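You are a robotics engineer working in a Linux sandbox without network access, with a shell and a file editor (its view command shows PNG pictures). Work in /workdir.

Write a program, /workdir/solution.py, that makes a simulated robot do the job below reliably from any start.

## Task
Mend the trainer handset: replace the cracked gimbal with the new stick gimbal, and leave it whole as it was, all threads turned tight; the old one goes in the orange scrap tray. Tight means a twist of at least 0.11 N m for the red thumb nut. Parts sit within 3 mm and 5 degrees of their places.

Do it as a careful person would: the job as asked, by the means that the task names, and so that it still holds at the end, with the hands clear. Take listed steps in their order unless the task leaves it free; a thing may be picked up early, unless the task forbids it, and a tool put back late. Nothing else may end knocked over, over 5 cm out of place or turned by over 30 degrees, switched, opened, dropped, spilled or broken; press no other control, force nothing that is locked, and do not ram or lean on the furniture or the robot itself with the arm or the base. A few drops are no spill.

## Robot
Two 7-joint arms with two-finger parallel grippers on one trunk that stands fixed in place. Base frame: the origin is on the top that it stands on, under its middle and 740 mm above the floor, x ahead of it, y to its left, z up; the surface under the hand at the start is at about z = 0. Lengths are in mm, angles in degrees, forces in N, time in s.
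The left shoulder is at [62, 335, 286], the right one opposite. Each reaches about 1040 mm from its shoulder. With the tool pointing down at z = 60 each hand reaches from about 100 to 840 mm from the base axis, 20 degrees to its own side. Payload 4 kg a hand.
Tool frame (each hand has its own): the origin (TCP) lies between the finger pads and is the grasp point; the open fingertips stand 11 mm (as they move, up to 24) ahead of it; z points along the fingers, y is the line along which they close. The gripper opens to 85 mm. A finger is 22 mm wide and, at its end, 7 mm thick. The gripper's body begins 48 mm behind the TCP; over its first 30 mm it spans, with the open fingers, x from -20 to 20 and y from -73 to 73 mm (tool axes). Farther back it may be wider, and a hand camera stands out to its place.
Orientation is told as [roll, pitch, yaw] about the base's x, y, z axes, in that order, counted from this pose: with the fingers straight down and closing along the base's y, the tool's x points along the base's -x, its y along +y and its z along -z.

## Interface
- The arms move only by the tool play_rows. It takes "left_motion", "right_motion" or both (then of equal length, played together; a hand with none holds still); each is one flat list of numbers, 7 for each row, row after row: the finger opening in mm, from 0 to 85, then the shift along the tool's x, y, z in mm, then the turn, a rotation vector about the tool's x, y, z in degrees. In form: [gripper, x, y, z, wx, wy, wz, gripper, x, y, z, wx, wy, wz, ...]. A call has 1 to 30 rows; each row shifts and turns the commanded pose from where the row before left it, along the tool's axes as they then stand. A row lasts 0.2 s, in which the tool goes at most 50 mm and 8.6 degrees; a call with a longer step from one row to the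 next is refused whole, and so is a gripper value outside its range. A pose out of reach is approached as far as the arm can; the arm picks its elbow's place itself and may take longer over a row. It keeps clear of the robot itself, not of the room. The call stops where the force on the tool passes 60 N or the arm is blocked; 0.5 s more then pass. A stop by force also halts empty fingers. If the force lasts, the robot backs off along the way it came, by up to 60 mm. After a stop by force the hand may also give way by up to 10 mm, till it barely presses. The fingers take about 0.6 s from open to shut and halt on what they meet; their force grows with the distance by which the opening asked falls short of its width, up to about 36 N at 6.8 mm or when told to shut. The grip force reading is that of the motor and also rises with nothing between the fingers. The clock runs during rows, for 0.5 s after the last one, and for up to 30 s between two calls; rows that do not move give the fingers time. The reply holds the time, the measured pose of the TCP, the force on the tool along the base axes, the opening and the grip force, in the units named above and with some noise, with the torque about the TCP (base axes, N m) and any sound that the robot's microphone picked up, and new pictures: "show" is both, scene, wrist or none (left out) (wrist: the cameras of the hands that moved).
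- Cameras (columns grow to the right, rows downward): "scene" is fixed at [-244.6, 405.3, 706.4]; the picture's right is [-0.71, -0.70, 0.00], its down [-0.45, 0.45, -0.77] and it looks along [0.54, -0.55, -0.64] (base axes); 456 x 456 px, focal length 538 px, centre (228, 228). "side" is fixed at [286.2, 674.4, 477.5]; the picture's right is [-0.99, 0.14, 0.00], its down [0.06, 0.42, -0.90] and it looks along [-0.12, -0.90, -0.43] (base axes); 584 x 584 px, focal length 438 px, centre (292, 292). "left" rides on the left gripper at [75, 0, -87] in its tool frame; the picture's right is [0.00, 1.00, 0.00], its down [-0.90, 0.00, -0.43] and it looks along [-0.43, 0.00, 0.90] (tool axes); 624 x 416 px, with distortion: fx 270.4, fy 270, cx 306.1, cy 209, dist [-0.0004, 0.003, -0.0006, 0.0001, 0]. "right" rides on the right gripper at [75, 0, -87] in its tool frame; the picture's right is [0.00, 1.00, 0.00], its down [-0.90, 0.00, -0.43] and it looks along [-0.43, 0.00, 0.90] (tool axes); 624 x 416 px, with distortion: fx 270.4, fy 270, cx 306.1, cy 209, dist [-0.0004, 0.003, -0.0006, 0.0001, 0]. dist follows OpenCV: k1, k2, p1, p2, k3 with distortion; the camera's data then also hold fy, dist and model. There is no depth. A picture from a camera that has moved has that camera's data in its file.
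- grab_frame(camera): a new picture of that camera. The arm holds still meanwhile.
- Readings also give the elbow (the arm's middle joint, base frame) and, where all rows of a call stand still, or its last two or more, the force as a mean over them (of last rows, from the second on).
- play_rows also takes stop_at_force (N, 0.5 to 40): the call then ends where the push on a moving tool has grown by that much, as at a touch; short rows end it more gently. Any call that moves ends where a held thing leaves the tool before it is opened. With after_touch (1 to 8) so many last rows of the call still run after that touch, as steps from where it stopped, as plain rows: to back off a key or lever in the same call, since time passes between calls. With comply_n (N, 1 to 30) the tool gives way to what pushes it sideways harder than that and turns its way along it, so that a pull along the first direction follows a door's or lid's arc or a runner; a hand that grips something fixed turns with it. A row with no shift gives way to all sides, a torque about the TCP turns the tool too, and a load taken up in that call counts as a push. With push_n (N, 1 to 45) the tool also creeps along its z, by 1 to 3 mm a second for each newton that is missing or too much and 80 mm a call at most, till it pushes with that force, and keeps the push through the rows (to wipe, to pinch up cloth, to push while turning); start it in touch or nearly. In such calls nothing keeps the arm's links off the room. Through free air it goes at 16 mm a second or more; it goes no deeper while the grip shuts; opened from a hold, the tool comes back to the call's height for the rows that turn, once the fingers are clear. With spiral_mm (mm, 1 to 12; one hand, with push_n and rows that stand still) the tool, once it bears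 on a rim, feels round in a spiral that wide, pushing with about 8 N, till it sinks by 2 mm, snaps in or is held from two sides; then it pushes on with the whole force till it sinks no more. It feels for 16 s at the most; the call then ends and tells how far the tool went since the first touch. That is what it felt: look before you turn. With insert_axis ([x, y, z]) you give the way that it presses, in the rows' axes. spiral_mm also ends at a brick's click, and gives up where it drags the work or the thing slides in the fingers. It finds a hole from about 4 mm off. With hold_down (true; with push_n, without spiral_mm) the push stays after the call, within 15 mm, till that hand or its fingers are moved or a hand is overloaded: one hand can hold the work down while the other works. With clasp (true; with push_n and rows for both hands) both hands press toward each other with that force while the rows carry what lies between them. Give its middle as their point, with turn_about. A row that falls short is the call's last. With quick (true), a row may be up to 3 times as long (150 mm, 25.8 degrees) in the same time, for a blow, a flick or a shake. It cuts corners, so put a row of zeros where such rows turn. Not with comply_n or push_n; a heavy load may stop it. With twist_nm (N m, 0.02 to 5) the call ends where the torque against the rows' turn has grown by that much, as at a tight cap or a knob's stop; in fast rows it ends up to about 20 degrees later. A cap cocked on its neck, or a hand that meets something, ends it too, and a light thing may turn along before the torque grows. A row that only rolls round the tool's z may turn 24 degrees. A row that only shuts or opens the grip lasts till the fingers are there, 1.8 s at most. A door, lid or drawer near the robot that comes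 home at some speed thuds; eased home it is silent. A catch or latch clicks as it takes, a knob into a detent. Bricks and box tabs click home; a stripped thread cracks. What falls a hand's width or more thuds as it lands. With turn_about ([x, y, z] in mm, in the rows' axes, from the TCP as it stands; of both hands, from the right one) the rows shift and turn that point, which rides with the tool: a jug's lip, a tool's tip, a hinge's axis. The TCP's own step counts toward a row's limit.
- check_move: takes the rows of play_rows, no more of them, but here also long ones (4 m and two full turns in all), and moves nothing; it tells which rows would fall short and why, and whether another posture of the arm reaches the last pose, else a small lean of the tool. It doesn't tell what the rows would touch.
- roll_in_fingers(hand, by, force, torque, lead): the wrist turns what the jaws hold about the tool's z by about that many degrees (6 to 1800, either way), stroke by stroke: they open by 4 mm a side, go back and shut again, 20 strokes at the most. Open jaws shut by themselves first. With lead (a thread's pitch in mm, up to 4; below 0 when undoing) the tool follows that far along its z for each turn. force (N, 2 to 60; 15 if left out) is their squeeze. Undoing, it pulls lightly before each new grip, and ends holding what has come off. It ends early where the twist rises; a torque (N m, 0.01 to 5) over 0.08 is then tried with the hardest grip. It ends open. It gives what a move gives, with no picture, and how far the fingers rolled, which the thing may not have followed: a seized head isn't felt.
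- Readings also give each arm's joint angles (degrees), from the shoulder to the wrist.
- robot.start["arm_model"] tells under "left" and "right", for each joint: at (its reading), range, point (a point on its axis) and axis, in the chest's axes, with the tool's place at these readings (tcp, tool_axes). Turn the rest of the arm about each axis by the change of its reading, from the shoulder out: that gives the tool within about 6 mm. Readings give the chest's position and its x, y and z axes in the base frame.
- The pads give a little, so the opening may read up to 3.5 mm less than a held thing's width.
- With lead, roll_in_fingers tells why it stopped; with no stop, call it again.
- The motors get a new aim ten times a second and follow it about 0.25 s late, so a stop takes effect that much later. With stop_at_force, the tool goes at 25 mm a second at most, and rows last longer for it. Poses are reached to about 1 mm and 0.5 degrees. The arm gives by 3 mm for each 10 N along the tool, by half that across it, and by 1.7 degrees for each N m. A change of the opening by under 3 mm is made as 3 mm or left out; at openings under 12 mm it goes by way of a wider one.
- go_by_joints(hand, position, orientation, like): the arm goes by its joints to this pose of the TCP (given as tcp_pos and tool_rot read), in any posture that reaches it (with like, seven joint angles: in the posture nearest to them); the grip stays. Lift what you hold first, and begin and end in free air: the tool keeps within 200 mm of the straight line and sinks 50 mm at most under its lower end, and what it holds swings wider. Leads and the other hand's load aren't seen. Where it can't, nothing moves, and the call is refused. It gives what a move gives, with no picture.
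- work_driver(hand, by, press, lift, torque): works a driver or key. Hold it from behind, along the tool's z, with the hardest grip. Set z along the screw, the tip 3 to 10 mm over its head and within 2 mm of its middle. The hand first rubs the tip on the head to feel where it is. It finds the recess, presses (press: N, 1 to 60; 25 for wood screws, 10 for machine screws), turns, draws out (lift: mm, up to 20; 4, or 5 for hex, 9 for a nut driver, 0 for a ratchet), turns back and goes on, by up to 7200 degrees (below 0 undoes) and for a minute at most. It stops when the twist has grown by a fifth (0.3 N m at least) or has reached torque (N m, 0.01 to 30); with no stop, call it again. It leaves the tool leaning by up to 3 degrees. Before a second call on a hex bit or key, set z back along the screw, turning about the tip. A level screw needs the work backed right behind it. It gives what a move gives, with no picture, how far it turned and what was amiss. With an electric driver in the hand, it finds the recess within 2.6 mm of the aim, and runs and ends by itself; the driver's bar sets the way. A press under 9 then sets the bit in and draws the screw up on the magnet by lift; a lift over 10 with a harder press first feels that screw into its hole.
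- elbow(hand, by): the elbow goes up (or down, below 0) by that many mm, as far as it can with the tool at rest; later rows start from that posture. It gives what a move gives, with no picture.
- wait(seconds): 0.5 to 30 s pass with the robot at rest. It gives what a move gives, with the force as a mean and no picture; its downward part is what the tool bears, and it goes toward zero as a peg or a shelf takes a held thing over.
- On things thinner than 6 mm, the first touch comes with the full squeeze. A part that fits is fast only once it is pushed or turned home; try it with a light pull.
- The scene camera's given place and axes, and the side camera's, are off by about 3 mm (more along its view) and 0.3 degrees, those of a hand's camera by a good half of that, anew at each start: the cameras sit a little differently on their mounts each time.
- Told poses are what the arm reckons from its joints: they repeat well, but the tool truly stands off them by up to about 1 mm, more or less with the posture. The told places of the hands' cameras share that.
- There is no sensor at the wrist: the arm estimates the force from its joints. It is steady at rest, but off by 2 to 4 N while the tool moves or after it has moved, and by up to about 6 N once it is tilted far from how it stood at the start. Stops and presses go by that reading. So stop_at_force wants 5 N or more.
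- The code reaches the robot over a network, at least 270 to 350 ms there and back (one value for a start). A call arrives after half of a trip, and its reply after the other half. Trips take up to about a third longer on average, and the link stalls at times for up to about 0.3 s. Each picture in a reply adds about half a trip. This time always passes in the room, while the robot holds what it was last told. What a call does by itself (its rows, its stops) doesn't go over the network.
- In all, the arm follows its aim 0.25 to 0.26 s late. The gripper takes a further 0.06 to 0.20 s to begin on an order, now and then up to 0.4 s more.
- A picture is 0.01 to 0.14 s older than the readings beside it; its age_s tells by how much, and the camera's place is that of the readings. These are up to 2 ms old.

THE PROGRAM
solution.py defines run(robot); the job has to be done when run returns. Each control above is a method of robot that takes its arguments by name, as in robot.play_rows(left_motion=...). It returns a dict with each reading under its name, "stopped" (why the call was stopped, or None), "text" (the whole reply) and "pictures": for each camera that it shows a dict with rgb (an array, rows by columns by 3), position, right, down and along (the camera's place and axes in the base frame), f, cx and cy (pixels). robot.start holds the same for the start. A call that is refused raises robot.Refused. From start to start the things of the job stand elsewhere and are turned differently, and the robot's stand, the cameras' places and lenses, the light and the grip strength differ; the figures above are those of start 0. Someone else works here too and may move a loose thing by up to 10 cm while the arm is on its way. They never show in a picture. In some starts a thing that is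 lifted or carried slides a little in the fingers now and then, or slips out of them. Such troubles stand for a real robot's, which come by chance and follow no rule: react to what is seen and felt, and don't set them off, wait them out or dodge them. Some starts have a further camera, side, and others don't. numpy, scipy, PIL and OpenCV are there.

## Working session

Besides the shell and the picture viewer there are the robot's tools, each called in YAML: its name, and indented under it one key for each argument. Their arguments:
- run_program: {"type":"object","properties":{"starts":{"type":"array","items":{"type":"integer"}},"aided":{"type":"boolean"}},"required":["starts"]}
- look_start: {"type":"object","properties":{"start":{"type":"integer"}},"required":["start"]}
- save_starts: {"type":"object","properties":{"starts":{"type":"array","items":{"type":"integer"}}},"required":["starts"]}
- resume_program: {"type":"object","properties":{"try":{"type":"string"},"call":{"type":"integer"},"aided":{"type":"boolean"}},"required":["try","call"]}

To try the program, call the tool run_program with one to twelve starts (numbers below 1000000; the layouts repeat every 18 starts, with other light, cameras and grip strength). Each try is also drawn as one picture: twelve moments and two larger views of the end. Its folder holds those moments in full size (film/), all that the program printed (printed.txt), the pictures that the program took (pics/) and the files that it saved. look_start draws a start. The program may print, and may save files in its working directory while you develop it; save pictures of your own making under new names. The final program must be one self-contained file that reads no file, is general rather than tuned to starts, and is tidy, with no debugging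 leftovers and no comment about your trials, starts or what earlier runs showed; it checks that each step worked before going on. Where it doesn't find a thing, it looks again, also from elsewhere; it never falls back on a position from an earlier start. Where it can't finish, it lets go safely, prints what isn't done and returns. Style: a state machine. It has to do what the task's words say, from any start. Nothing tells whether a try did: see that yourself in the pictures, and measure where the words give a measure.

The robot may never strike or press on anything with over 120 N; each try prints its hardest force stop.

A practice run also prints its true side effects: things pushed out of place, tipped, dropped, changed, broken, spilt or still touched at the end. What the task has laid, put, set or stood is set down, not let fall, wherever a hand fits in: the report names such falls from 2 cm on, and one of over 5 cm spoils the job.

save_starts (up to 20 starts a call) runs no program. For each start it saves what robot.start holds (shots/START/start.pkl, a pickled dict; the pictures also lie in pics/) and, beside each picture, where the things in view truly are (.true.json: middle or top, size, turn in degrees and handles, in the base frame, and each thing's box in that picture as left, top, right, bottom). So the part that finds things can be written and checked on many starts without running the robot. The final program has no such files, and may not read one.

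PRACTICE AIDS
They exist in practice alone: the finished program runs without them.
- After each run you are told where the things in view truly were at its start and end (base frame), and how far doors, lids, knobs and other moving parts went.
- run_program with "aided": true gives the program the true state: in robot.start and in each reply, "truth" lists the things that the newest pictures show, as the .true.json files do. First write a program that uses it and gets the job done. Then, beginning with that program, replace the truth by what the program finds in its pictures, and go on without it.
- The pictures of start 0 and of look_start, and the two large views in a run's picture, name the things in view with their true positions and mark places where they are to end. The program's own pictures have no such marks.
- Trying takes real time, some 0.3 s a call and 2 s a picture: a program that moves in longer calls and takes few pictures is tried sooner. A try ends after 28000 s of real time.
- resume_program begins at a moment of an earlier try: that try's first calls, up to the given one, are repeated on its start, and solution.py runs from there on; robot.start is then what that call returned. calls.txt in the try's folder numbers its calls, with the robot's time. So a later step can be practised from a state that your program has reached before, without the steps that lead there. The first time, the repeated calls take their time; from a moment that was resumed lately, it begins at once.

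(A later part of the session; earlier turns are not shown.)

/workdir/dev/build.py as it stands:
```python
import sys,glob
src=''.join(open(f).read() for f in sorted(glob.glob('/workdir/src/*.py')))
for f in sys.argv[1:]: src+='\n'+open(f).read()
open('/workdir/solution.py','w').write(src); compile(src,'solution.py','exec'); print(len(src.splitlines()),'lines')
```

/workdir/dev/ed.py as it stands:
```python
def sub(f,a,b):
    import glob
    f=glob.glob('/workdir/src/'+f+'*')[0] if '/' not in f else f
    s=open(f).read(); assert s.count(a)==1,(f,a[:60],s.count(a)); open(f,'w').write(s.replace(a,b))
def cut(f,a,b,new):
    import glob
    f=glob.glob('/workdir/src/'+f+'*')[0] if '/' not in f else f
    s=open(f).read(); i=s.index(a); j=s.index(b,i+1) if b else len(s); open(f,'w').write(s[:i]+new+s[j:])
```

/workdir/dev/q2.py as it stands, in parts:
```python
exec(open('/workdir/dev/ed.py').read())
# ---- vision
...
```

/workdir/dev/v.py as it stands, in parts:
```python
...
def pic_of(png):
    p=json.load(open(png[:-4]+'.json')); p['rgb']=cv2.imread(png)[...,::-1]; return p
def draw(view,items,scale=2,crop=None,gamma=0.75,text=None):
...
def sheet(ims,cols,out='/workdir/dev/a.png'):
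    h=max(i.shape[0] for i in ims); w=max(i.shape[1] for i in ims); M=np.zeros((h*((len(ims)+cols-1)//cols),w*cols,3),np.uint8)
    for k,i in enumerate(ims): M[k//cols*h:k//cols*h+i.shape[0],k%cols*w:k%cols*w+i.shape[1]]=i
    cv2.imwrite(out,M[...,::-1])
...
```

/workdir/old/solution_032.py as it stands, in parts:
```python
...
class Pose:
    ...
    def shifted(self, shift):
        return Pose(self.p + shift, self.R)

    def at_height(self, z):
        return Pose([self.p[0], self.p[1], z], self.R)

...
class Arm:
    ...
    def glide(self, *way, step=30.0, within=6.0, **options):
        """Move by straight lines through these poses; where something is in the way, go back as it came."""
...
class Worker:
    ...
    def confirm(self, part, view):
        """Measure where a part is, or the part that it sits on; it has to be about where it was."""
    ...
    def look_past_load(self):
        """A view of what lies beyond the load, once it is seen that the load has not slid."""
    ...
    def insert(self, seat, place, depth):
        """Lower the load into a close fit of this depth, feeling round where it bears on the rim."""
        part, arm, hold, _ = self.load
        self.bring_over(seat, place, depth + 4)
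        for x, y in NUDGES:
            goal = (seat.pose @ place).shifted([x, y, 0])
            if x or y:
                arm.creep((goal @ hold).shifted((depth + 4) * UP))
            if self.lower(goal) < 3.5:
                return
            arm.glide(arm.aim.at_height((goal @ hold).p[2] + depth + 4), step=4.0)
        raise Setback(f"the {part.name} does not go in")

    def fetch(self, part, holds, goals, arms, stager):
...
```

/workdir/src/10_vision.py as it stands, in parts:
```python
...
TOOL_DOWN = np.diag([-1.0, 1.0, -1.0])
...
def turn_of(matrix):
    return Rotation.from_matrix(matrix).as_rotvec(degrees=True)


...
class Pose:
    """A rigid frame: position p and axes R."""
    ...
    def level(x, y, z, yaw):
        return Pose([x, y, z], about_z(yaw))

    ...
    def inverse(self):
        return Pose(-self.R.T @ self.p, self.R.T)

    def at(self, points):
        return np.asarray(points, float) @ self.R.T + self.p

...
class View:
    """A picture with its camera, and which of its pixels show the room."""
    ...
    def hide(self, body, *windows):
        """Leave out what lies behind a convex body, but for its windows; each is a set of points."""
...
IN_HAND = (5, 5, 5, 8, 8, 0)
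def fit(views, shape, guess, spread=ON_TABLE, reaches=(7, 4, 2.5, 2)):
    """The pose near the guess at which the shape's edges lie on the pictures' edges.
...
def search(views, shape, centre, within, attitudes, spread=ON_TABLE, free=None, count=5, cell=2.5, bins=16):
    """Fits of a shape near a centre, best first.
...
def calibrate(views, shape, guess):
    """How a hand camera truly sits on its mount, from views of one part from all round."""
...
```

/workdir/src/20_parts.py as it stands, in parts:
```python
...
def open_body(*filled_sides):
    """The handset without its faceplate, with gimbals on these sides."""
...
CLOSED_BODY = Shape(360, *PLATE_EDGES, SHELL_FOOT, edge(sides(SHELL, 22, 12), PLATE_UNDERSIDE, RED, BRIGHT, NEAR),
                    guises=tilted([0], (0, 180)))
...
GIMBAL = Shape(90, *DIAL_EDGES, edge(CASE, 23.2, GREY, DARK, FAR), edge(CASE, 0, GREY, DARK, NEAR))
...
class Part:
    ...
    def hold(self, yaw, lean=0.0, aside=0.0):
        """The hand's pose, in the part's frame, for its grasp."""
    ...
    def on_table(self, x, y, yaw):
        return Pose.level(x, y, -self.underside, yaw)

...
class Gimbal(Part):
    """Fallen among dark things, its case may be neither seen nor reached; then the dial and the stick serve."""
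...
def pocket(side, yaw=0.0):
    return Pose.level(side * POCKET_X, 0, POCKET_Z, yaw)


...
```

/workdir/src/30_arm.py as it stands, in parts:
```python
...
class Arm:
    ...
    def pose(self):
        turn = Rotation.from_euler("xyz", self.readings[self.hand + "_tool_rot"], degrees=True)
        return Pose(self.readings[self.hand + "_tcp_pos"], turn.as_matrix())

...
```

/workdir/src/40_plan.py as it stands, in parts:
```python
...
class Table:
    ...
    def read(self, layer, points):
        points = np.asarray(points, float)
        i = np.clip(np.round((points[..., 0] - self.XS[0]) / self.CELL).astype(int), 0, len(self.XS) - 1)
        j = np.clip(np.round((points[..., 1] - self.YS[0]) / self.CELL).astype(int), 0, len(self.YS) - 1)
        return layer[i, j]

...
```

```bash
cd /workdir && cat > dev/t_70.py <<'E'
exec(open('/workdir/dev/v.py').read())
D='/workdir/runs/032_start70/pics/'
V=lambda i,o,m=None: View(pic_of(D+f'{i:03d}_left.png'),o,m)
vs=[V(i,85) for i in (14,17,21,24)]
g=Pose.level(237,4,0,23.5)
for v in vs: g=fit([v],CLOSED_BODY,g).pose
mount,H=calibrate(vs,CLOSED_BODY,g); print(mount,H.p,H.yaw)
def hand(v):
    # camera at tool [75,0,-87]
    Rc=np.array([[0,1,0],[-0.9,0,-0.43],[-0.43,0,0.9]]).T; Rc/=np.linalg.norm(Rc,axis=0)
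    R=v.told.R@Rc.T; p=v.told.p-R@[75,0,-87]; return Pose(p,R@TOOL_DOWN)
G=Gimbal('g'); ims=[]
for i,o in ((400,62),(402,62),(406,48),(410,48),(412,48),(498,62),(500,62),(504,48),(507,48),(509,48)):
    v=V(i,o,mount); h=hand(v)
    if o==62:
        f=search([v],GIMBAL,h.p,60,[G.on_table(0,0,y) for y in range(0,90,10)])[0]; print(i,'gimbal',f.pose.p,round(f.pose.yaw,1),round(f.score,2),'hand',h.p,round(h.yaw,1)); ims.append(draw(v,[(GIMBAL,f.pose)],2,(200,100,420,330)))
    else:
        f=fit([v],GIMBAL,h@G.hold(0).inverse(),IN_HAND); r=h.inverse()@f.pose; s=''
        items=[(GIMBAL,f.pose)]
        if h.p[0]<300 and h.p[1]<100 and i in (410,412,507,509):
            v2=V(i,o,mount); v2.hide((h@G.hold(0).inverse()).at(G.hull)); b=fit([v2],open_body(-1.0),Pose.level(236,5,0,24)); s=f'body {b.pose.p} {b.pose.yaw:.1f} {b.score:.2f}'
        print(i,'in hand',r.p,turn_of(r.R),round(f.score,2),'hand',h.p,round(h.yaw,1),s); ims.append(draw(v,items,2,(200,100,420,330)))
sheet(ims,5)
E
python dev/t_70.py
```

```text
[-1.26 -1.04 -0.27  0.25  0.33  0.17] [237.76   3.09   0.  ] 23.53043259050963
400 gimbal [250.5  580.62   0.  ] 10.2 0.92 hand [250.19 580.77 150.7 ] -79.6
402 gimbal [250.   580.43   0.  ] 9.9 0.94 hand [251.14 580.97  56.11] -79.6
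406 in hand [  0.11  -0.39 -34.31] [ 0.48 -0.02  0.  ] 0.92 hand [250.12 580.41  34.28] -80.0 
410 in hand [  0.33  -0.4  -34.46] [ 0.53 -0.12  0.  ] 0.85 hand [280.38  23.31 101.98] -156.3 body [238.9    4.39   0.  ] 23.6 0.86
412 in hand [ -0.28  -0.39 -34.19] [0.57 0.7  0.  ] 0.7 hand [282.39  23.7   60.08] -156.3 body [237.63   6.82   0.  ] 24.6 0.68
498 gimbal [431.15  -3.56   0.  ] 35.7 0.97 hand [431.13  -3.11 150.07] -144.2
500 gimbal [430.98  -3.46   0.  ] 35.4 0.94 hand [432.07  -3.6   56.04] -144.2
504 in hand [  0.75  -0.46 -34.08] [ 0.27  0.08 -0.  ] 0.92 hand [431.42  -3.22  33.94] -144.7 
507 in hand [  0.94  -0.49 -34.16] [ 0.27 -0.09 -0.  ] 0.83 hand [282.14  24.1  101.86] -156.3 body [240.15   4.98   0.  ] 22.8 0.86
509 in hand [  0.34  -0.62 -33.68] [ 0.07  0.49 -0.  ] 0.72 hand [283.54  23.26  59.38] -157.3 body [239.28   6.98   0.  ] 24.1 0.57
```

```bash
cd /workdir && cat dev/shim.py | head -80; cat dev/lg.py; ls runs | tail -50 | tr '\n' ' '; ls runs/028_start48
```

```text
# ======== dev shim
import time as _time, traceback as _tb, pickle as _pk, zlib as _zl
np.set_printoptions(suppress=True, precision=1, linewidth=250)
_L = open('log.txt', 'w'); _S = dict(t=0.0, n=0, depth=0, pic=0, quiet=0, truth=None)
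def _fmt(v):
    if isinstance(v, Pose): return '<%.1f %.1f %.1f y%.1f%s>' % (*v.p, v.yaw, ' t%.1f' % v.tilt if v.tilt > .5 else '')
    if isinstance(v, Part): return v.name
    if isinstance(v, Arm): return v.hand
    if isinstance(v, (float, np.floating)): return '%.2f' % v
    if isinstance(v, (tuple, list)): return '(' + ','.join(_fmt(x) for x in v[:6]) + ')'
    if isinstance(v, (View, Shape)) or callable(v): return '.'
    return str(v)[:90]
def _log(*a):
    _L.write('%6.1f c%d %s%s\n' % (_S['t'], _S['n'], ' ' * _S['depth'], ' '.join(x if isinstance(x, str) else _fmt(x) for x in a))); _L.flush()
def _trace(cls, name, pre=True, quiet=False):
    f = getattr(cls, name)
    def g(self, *a, **k):
        if _S['quiet']: return f(self, *a, **k)
        if pre: _log(name, *a)
        _S['depth'] += 1; _S['quiet'] += quiet
        try: r = f(self, *a, **k)
        except Setback as e: _log('!!', str(e)); raise
        finally: _S['depth'] -= 1; _S['quiet'] -= quiet
        if r is not None and not isinstance(r, (View, State)): _log(name, '->', r)
        return r
    setattr(cls, name, g)
for _n in 'travel spot seek approach pick_up carry lower release set_down park bring_over insert fetch recover let_go look_past_load sits leave retrieve may_stay unscrew start_nut drive regrip tighten turned_along move_handset'.split():
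    if hasattr(Job, _n): _trace(Job if _n in Job.__dict__ else Worker, _n, quiet=_n == 'spot')
_search = search
def search(*a, **k):
    _S['quiet'] += 1
    try: r = _search(*a, **k)
    finally: _S['quiet'] -= 1
    if len(a) > 6: _log('search', _NAMES.get(id(a[1])), 'within %.0f' % a[3], *[x for f in r[:3] for x in (f.pose, f.score)])
    return r
_NAMES = {id(globals()[n]): n for n in 'PLATE CLOSED_BODY NUT GIMBAL TRAY DIAL TUMBLED_NUT TUMBLED_GIMBAL'.split()}
_trace(Worker, 'find_fallen'); _trace(Worker, 'clear_round'); _trace(Planner, 'rescue', quiet=True); _trace(Job, 'easier_place', quiet=True); _trace(Planner, 'plan', pre=False, quiet=True)
def _state(name):
    f = getattr(Job, name)
    def g(self):
        _log('=====', name.upper(), 'real %.0f' % (_time.time() - _S['t0']))
        keep = self.overviews; self.overviews = []
        for a in self.arms: a.robot = None; a.readings.pop('pictures', None)
        open('state_%04d_%s.pkl' % (_S['n'], name), 'wb').write(_zl.compress(_pk.dumps(_plain(self))))
        for a in self.arms: a.robot = _S['robot']
        self.overviews = keep
        return f(self)
    setattr(Job, name, g)
def _plain(j):
    P = lambda p: None if p is None else (p.p.tolist(), p.R.tolist())
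    ps = j.planner.parts; t = j.planner.table
    return dict(parts=[(P(p.place), ps.index(p.seat) if p.seat else None) for p in ps], main=j.arms.index(j.main) if j.main else None,
                arms=[(a.mount if a.mount is None else a.mount.tolist(), a.stowed, P(a.home), a.stow_joints.tolist(), a.grip) for a in j.arms], side=j.cracked_side, origin=P(j.origin),
                tight=[ps.index(n) for n in j.tight], table=t and (np.packbits(t.room > 0).tobytes(), np.packbits(t.indoors > 0).tobytes()))
for _s in list(State)[:-1]: _state(_s.name.lower())
_fit = fit
def fit(views, shape, guess, *a, **k):
    r = _fit(views, shape, guess, *a, **k)
    if not _S['quiet']:
        d = guess.inverse() @ r.pose
        _log('fit', _NAMES.get(id(shape), 'BODY').replace('CLOSED_BODY', 'CLOSED'), r.pose, 'd', str(d.p), str(turn_of(d.R)), 'score %.2f seen %.2f' % (r.score, r.seen))
    return r
_cal = calibrate
def calibrate(*a):
    r = _cal(*a); _log('calibrate', str(np.round(r[0], 2).tolist()), r[1]); return r
_dam = damage
def damage(*a):
    r = _dam(*a); _log('damage %.3f' % r); return r
class _Proxy:
    def __init__(s, r): s._r = r; s.start = r.start; s.Refused = r.Refused; s.last = {}
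    def __getattr__(s, name):
        def call(**k):
            r = getattr(s._r, name)(**k); _S['n'] += 1; _S['t'] = r.get('t', _S['t'])
            h = k.get('hand') or k.get('camera') or ('left' if 'left_motion' in k else 'right')
            if name == 'grab_frame':
                _log('look', h)
                for i, t in enumerate(x for x in r.get('truth') or () if 'centre' in x):
                    line = '%s %s y%s t%s' % (t['name'], t['centre'], t['yaw'], t['tilt'])
                    if line not in s.last: _log('   TRUE', line)
import sys,re
# usage: lg.py run from to [drop-regex]
run,a,b=sys.argv[1],int(sys.argv[2]),int(sys.argv[3]); drop=sys.argv[4] if len(sys.argv)>4 else None
for l in open(f'/workdir/runs/{run}/log.txt'):
    m=re.match(r'\s*[\d.]+ c(\d+) ',l)
    if m and a<=int(m[1])<=b:
        l=re.sub(r' +',' ',l.strip()); l=l.split(' ',1)[1]
        if drop and re.search(drop,l): continue
        l=re.sub(r' j3 -?\d+ j7 -?\d+','',l).replace(', ',' ').replace('. play ','').replace('handset faceplate','plate').replace('red thumb ','').replace('.0 ',' ').replace('.0]',']').replace('score ','s').replace('seen ','v')
        print(l[:190])
025_start3 025_start6 025_start7 026_start0 026_start14 026_start15 026_start3 026_start7 026_start8 027_start0 028_start48 028_start49 028_start50 028_start51 028_start52 028_start53 028_start54 028_start55 028_start56 028_start57 028_start59 028_start60 029_start0 029_start14 029_start2 029_start48 029_start53 029_start6 030_start10 030_start13 030_start16 030_start3 030_start48 030_start9 031_start13 031_start3 031_start5 031_start8 032_start61 032_start62 032_start63 032_start64 032_start65 032_start66 032_start67 032_start68 032_start69 032_start70 032_start71 032_start74 calls.txt
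film
film.png
log.txt
pics
printed.txt
solution.py
state_0000_survey.pkl
state_0009_inspect.pkl
state_0009_make_room.pkl
state_0018_undo_nuts.pkl
state_0317_lift_plate.pkl
state_0333_scrap_old.pkl
state_0356_fit_new.pkl
state_0383_fit_new.pkl
state_0390_fit_new.pkl
state_0410_fit_plate.pkl
state_0430_do_up_nuts.pkl
state_0733_check.pkl
state_0733_put_back.pkl
```

```bash
cd /workdir && for d in runs/022_* runs/028_* runs/029_*; do python - $d <<'E'
import sys,re
d=sys.argv[1]
L=open(d+'/log.txt').read().splitlines()
on=False; out=[]
for l in L:
    if re.search(r'insert handset .* 8\.00',l): on=True; out.append('|'); lows=0
    elif on and ('leave' in l or '!!' in l): on=False; out.append(f'lowers {lows}'+(' !!' if '!!' in l else ''))
    elif on and 'fit BODY' in l:
        m=re.search(r'd (\[.*?\]) (\[.*?\]) score ([\d.]+) seen ([\d.]+)',l); a=m[1].strip('[]').split(); b=m[2].strip('[]').split()
        out.append(f'({a[0]},{a[1]},{b[2]} s{m[3]})')
    elif on and re.search(r'lower <',l): lows+=1
    elif on and 'spot ->' in l: out.append('spot'+l.split('->')[1].strip()[0])
print(d[5:],' '.join(out))
E
done
```

```text
022_start36 | (0.2,0.5,-0.3 s0.98) (0.2,-0.5,0.2 s0.88) lowers 1
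022_start37 | (0.4,-0.1,0. s0.90) (-0.3,0.1,-0.1 s0.79) lowers 1
022_start38 | (-0.,-0.,0. s0.96) (0.3,0.,0. s0.86) lowers 1
022_start39 | (0.3,-0.2,0. s0.99) (-0.,0.1,0. s0.97) lowers 1
022_start40 | (0.5,0.,-0.1 s0.90) (0.1,-0.1,-0. s0.76) lowers 1
022_start41 | (-0.1,0.1,0.2 s0.98) (0.1,-0.1,0. s0.97) lowers 1
022_start42 | lowers 0 !! | (0.5,0.3,-0. s0.98) (-0.,-0.2,0.1 s0.77) lowers 1
022_start43 | (0.6,0.3,-0.1 s0.95) (-0.1,-0.2,0.2 s0.97) lowers 1
022_start44 | (0.5,0.2,-0. s0.98) (-0.3,-0.2,0. s0.94) lowers 1
022_start45 | (0.4,0.,-0.2 s0.90) (0.2,-0.1,0.2 s0.79) lowers 1
022_start46 | (2.,-0.2,0.1 s0.97) (0.,0.1,0. s0.97) lowers 1
022_start47 | (0.5,0.2,-0. s0.88) (0.2,0.,0. s0.82) lowers 1
028_start48 | (0.4,0.1,0.1 s0.89) (0.4,0.,-0.1 s0.85) lowers 1
028_start49 | (-0.2,0.1,-0. s0.93) (0.4,0.1,-0.1 s0.82) lowers 1
028_start50 | (-0.3,-0.1,-0.1 s0.99) (0.4,0.1,0.1 s0.96) lowers 1
028_start51 | (0.4,-0.1,0.1 s0.87) (0.,0.2,-0.1 s0.95) lowers 1
028_start52 | (2.3,-1.9,0.3 s0.89) (-0.1,-0.1,-0. s0.82) lowers 1
028_start53 | (-0.,0.1,0.1 s0.98) (-0.1,0.2,-0. s0.94) lowers 1
028_start54 | (0.7,0.1,0.1 s0.88) (-0.3,0.2,0. s0.95) lowers 1
028_start55 | (0.8,0.3,0.1 s0.93) (-0.1,0.1,-0.1 s0.79) lowers 1
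028_start56 | (0.,-0.1,-0.1 s0.96) (0.2,0.1,0.1 s0.92) lowers 1
028_start57 | (-0.3,-0.,-0.3 s0.96) (-0.,-0.2,-0. s0.97) lowers 1
028_start59 | (0.4,-0.3,-0.1 s0.94) (-0.5,0.1,0. s0.93) lowers 1
028_start60 | (0.6,0.1,0. s0.93) (-0.2,-0.1,-0. s0.98) lowers 1
029_start0 | lowers 0 !! | (0.7,-0.4,-0.2 s0.89) (-0.2,-0.,0.1 s1.00) lowers 1
029_start14 | lowers 0 !! | (0.3,0.1,-0. s0.94) (0.1,-0.,-0.1 s0.96) lowers 1
029_start2 | lowers 0 !! | (-0.1,0.,-0.1 s0.95) (0.2,-0.1,-0. s0.96) lowers 1
029_start48 
029_start53 | lowers 0 !! | (0.6,0.3,-0. s0.93) (-0.3,0.2,-0. s0.92) lowers 1
029_start6 | lowers 0 !! | (0.2,0.,-0. s0.92) (-0.3,-0.2,0. s0.98) lowers 1
```

```bash
cd /workdir && cat >> dev/t_70.py <<'E'
ims=[]
for pair in ((410,412),(507,509)):
  for g in (Pose.level(236,5,0,24),Pose.level(240,4.5,0,23.5)):
    for i in pair:
        v=V(i,48,mount); h=hand(v); v.hide((h@G.hold(0).inverse()).at(G.hull))
        b=fit([v],open_body(-1.0),g); g=b.pose; print(i,b.pose.p,round(b.pose.yaw,1),round(b.score,2),round(b.seen,2),'pocket',(b.pose@pocket(1)).p)
        if pair[0]==410: ims.append(draw(v,[(open_body(-1.0),b.pose)],1.7,(120,110,510,416),text=f'{i} {b.score:.2f}'))
  print()
v=V(515,62,mount); b=fit([v],open_body(-1.0,1.0),Pose.level(240,4.5,0,23.5)); print(515,b.pose.p,b.pose.yaw,b.score,(b.pose@pocket(1)).p,hand(v).p)
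sheet(ims,2)
E
python dev/t_70.py | tail -12
```

```text
509 in hand [  0.34  -0.62 -33.68] [ 0.07  0.49 -0.  ] 0.72 hand [283.54  23.26  59.38] -157.3 body [239.28   6.98   0.  ] 24.1 0.57
410 [238.9    4.39   0.  ] 23.6 0.86 0.45 pocket [281.97  23.19  14.  ]
412 [238.49   4.66   0.  ] 23.5 0.71 0.24 pocket [281.58  23.44  14.  ]
410 [238.9    4.39   0.  ] 23.6 0.86 0.45 pocket [281.98  23.19  14.  ]
412 [238.49   4.66   0.  ] 23.5 0.71 0.24 pocket [281.58  23.44  14.  ]

507 [240.15   4.98   0.  ] 22.8 0.86 0.45 pocket [283.48  23.18  14.  ]
509 [239.97   5.12   0.  ] 22.8 0.7 0.23 pocket [283.3   23.34  14.  ]
507 [240.14   4.99   0.  ] 22.8 0.86 0.45 pocket [283.48  23.18  14.  ]
509 [239.97   5.13   0.  ] 22.8 0.7 0.23 pocket [283.3   23.34  14.  ]

515 [240.11   4.66   0.  ] 22.87751314184862 0.8484848484848485 [283.41  22.93  14.  ] [283.66  23.96 150.69]
```

View /workdir/dev/a.png

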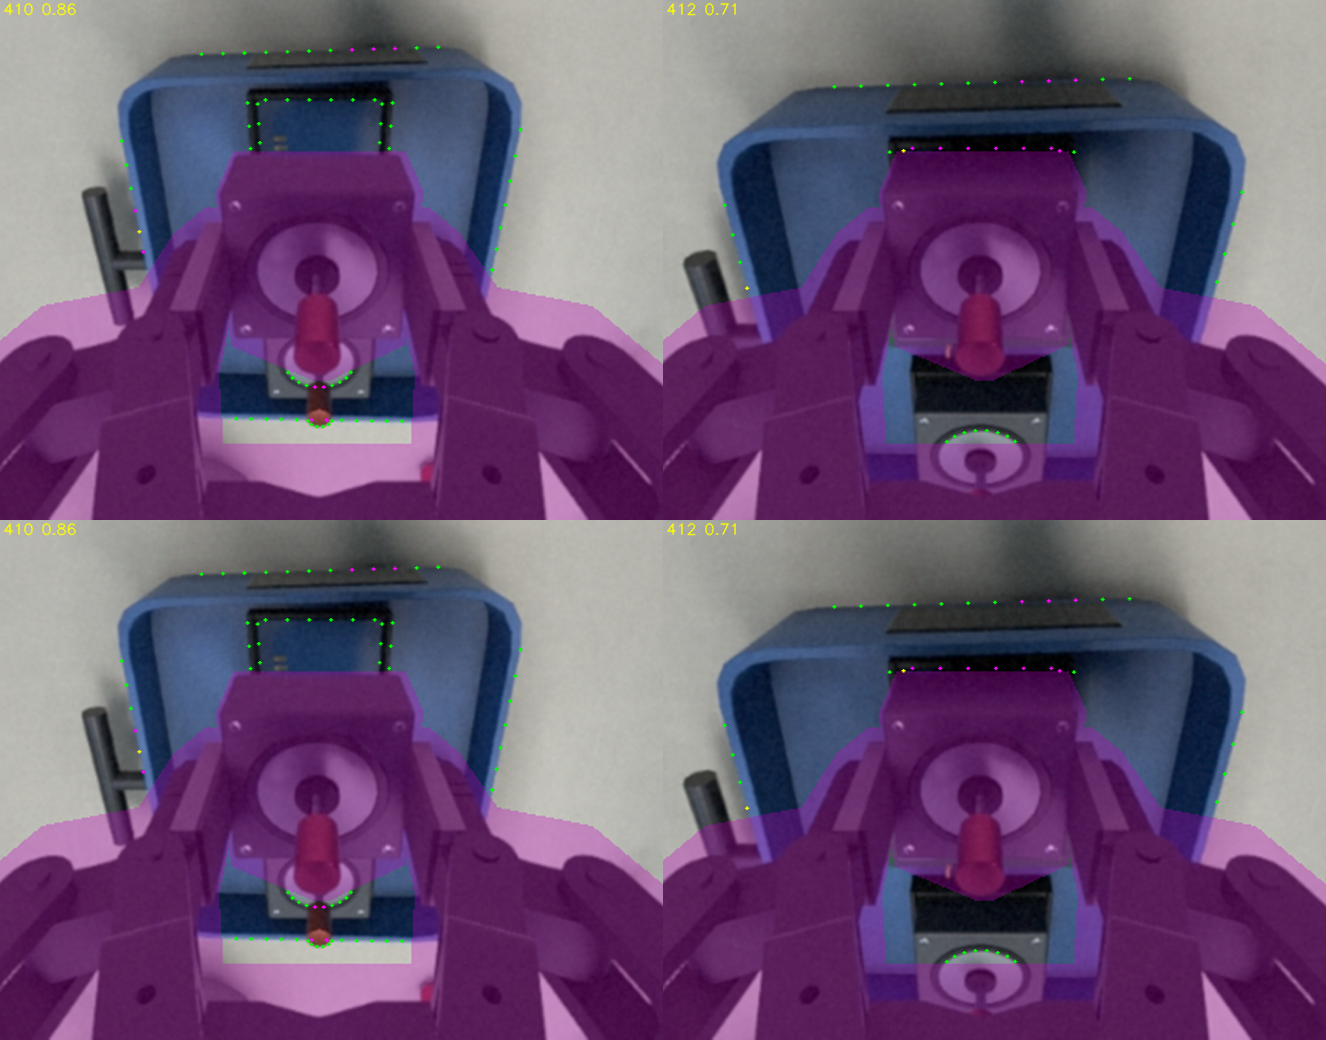

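```bash
cd /workdir && cat > solution.py <<'E'
def run(robot):
    s = robot.start
    print({k: s[k] for k in ("t", "left_tcp_pos", "left_force", "left_grip_width")}, s.get("stopped"))
    r = robot.grab_frame(camera="left")
    print({k: r[k] for k in ("t", "left_tcp_pos", "left_force", "left_grip_width")})
E
sed -n 366,380p runs/032_start70/calls.txt
```

```text
366 649.4 s play_rows
367 650.5 s play_rows
368 650.8 s grab_frame
369 653.6 s play_rows
370 653.9 s grab_frame
371 655.0 s play_rows
372 657.3 s play_rows
373 658.8 s play_rows
374 660.0 s play_rows
375 661.0 s play_rows
376 663.1 s play_rows
377 664.6 s play_rows
378 665.8 s play_rows
379 666.8 s play_rows
380 668.9 s play_rows
```

resume_program:
  try: "032_start70"
  call: 373
  aided: false

```text
start 70: the program crashed; ended at 659 s after 1 calls; force stops 0; side effects: trainer gimbal r is still touched; picture: runs/033_start70/film.png
truly, at the start (base frame, mm): blue handset body middle [232.0, 16.0, 27.0], turned 24.0 degrees; stick gimbal middle [194.0, -15.0, 40.0], turned 24.0 degrees; stick gimbal middle [85.0, 154.0, 26.0], turned 55.0 degrees; handset faceplate middle [237.0, 4.0, 48.0], turned 24.0 degrees; red thumb nut middle [257.0, -43.0, 48.0], turned 24.0 degrees; red thumb nut middle [217.0, 51.0, 48.0], turned 24.0 degrees; cracked gimbal middle [280.0, 23.0, 40.0], turned 24.0 degrees; orange scrap tray top [255.0, 336.0, 4.0], turned -141.0 degrees; orange scrap tray middle [255.0, 336.0, 15.0], turned 39.0 degrees
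truly, at the end (base frame, mm): blue handset body middle [232.0, 17.0, 27.0], turned 24.0 degrees; stick gimbal middle [195.0, -14.0, 40.0], turned 24.0 degrees; stick gimbal middle [282.0, 24.0, 42.0], turned 114.0 degrees; handset faceplate middle [429.0, 176.0, 10.0], turned 62.0 degrees; red thumb nut middle [220.0, -185.0, 7.0], turned -160.0 degrees; red thumb nut middle [100.0, -139.0, 7.0], turned -118.0 degrees; cracked gimbal middle [255.0, 336.0, 30.0], turned 39.0 degrees; orange scrap tray top [255.0, 336.0, 4.0], turned -141.0 degrees; orange scrap tray middle [255.0, 336.0, 15.0], turned 39.0 degrees
{'t': 658.8, 'left_tcp_pos': [281.8, 23.4, 52.7], 'left_force': [0.7, 0.7, 0.8], 'left_grip_width': 48.0} stopped in row 4 (left hand): the force on the tool changed by as much as was asked; the commanded pose now lies on the row's line, as far along as the tool got
Traceback (most recent call last):
  File "solution.py", line 5, in run
    print({k: r[k] for k in ("t", "left_tcp_pos", "left_force", "left_grip_width")})
              ~^^^
KeyError: 't'
```

```bash
cd /workdir && cp old/solution_032.py solution.py && ls runs/033_start70/pics | tail -5; cat >> dev/t_70.py <<'E'
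f=sorted(glob.glob('/workdir/runs/033_start70/pics/*_left.png'))[-1]; print(f)
ims=[]
for v in (V(406,48,mount),V(412,48,mount),View(pic_of(f),48,mount)):
    h=hand(v); best=max((fit([v],GIMBAL,(h@G.hold(0).inverse()).shifted([0,0,dz]),IN_HAND) for dz in (0,-3,-6)),key=lambda f:f.score); r=h.inverse()@best.pose
    print('in hand',r.p,turn_of(r.R),round(best.score,2),'hand',h.p,'gimbal',best.pose.p); v.clear[:]=1; ims.append(draw(v,[(GIMBAL,h@G.hold(0).inverse())],2.2,(200,130,420,400)))
sheet(ims,3)
E
python dev/t_70.py | tail -4
```

```text
418_left.json
418_left.png
/workdir/runs/033_start70/pics/418_left.png
in hand [  0.11  -0.39 -34.31] [ 0.48 -0.02  0.  ] 0.92 hand [250.12 580.41  34.28] gimbal [249.61 580.26  -0.03]
in hand [ -0.28  -0.39 -34.19] [0.57 0.7  0.  ] 0.7 hand [282.39  23.7   60.08] gimbal [282.47  24.23  25.9 ]
in hand [  1.04  -0.51 -37.32] [ 0.29 -4.04  0.  ] 0.7 hand [282.34  23.64  53.18] gimbal [281.21  23.75  15.86]
```

View /workdir/dev/a.png

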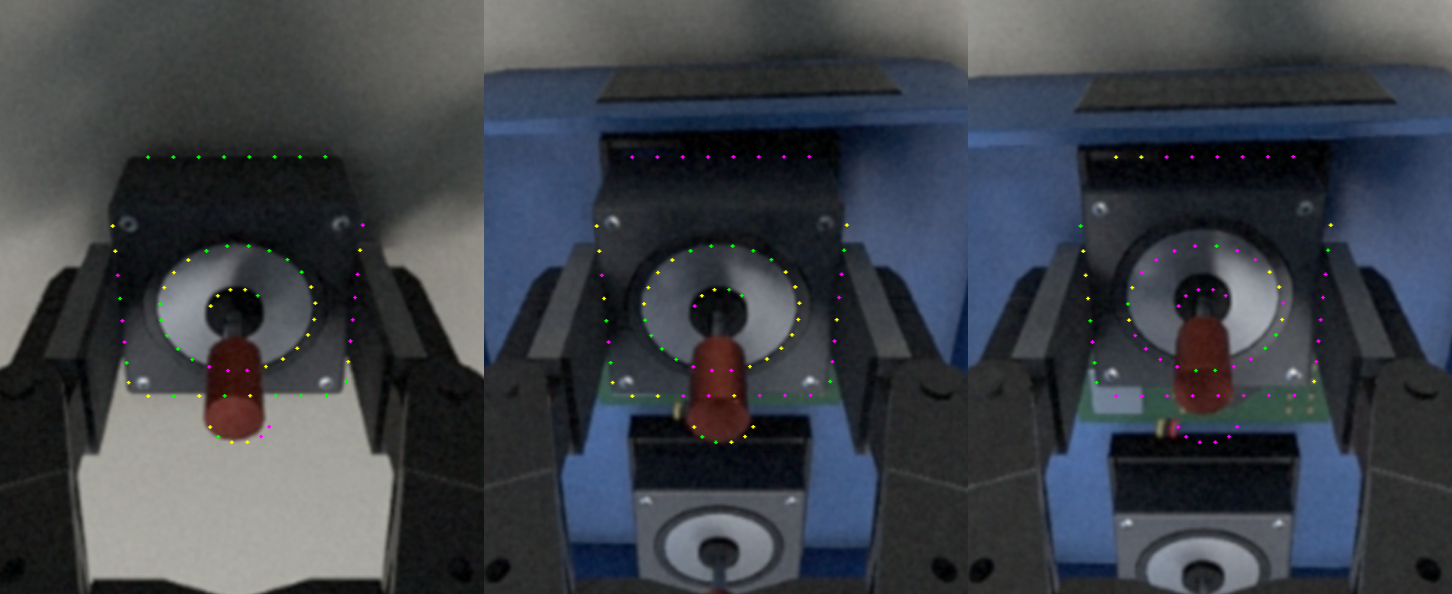

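```bash
cd /workdir && python - <<'E'
exec(open('dev/ed.py').read())
sub('50','''        """Lower the load into a close fit of this depth, feeling round where it bears on the rim."""''',
'''        """Lower the load into a close fit of this depth; where it bears on something, look again and feel round."""''')
sub('50','''            arm.glide(arm.aim.at_height((goal @ hold).p[2] + depth + 4), step=4.0)
''','''            arm.glide(arm.aim.at_height((goal @ hold).p[2] + depth + 4), step=4.0)
            self.confirm(seat, self.look_past_load())
''')
E
python dev/build.py && python dev/unused.py | grep -v '^def'; diff solution.py old/solution_032.py; cp solution.py old/solution_034.py
```

```text
2165 lines
undefined set()
1603c1603
<         """Lower the load into a close fit of this depth; where it bears on something, look again and feel round."""
---
>         """Lower the load into a close fit of this depth, feeling round where it bears on the rim."""
1613d1612
<             self.confirm(seat, self.look_past_load())
```

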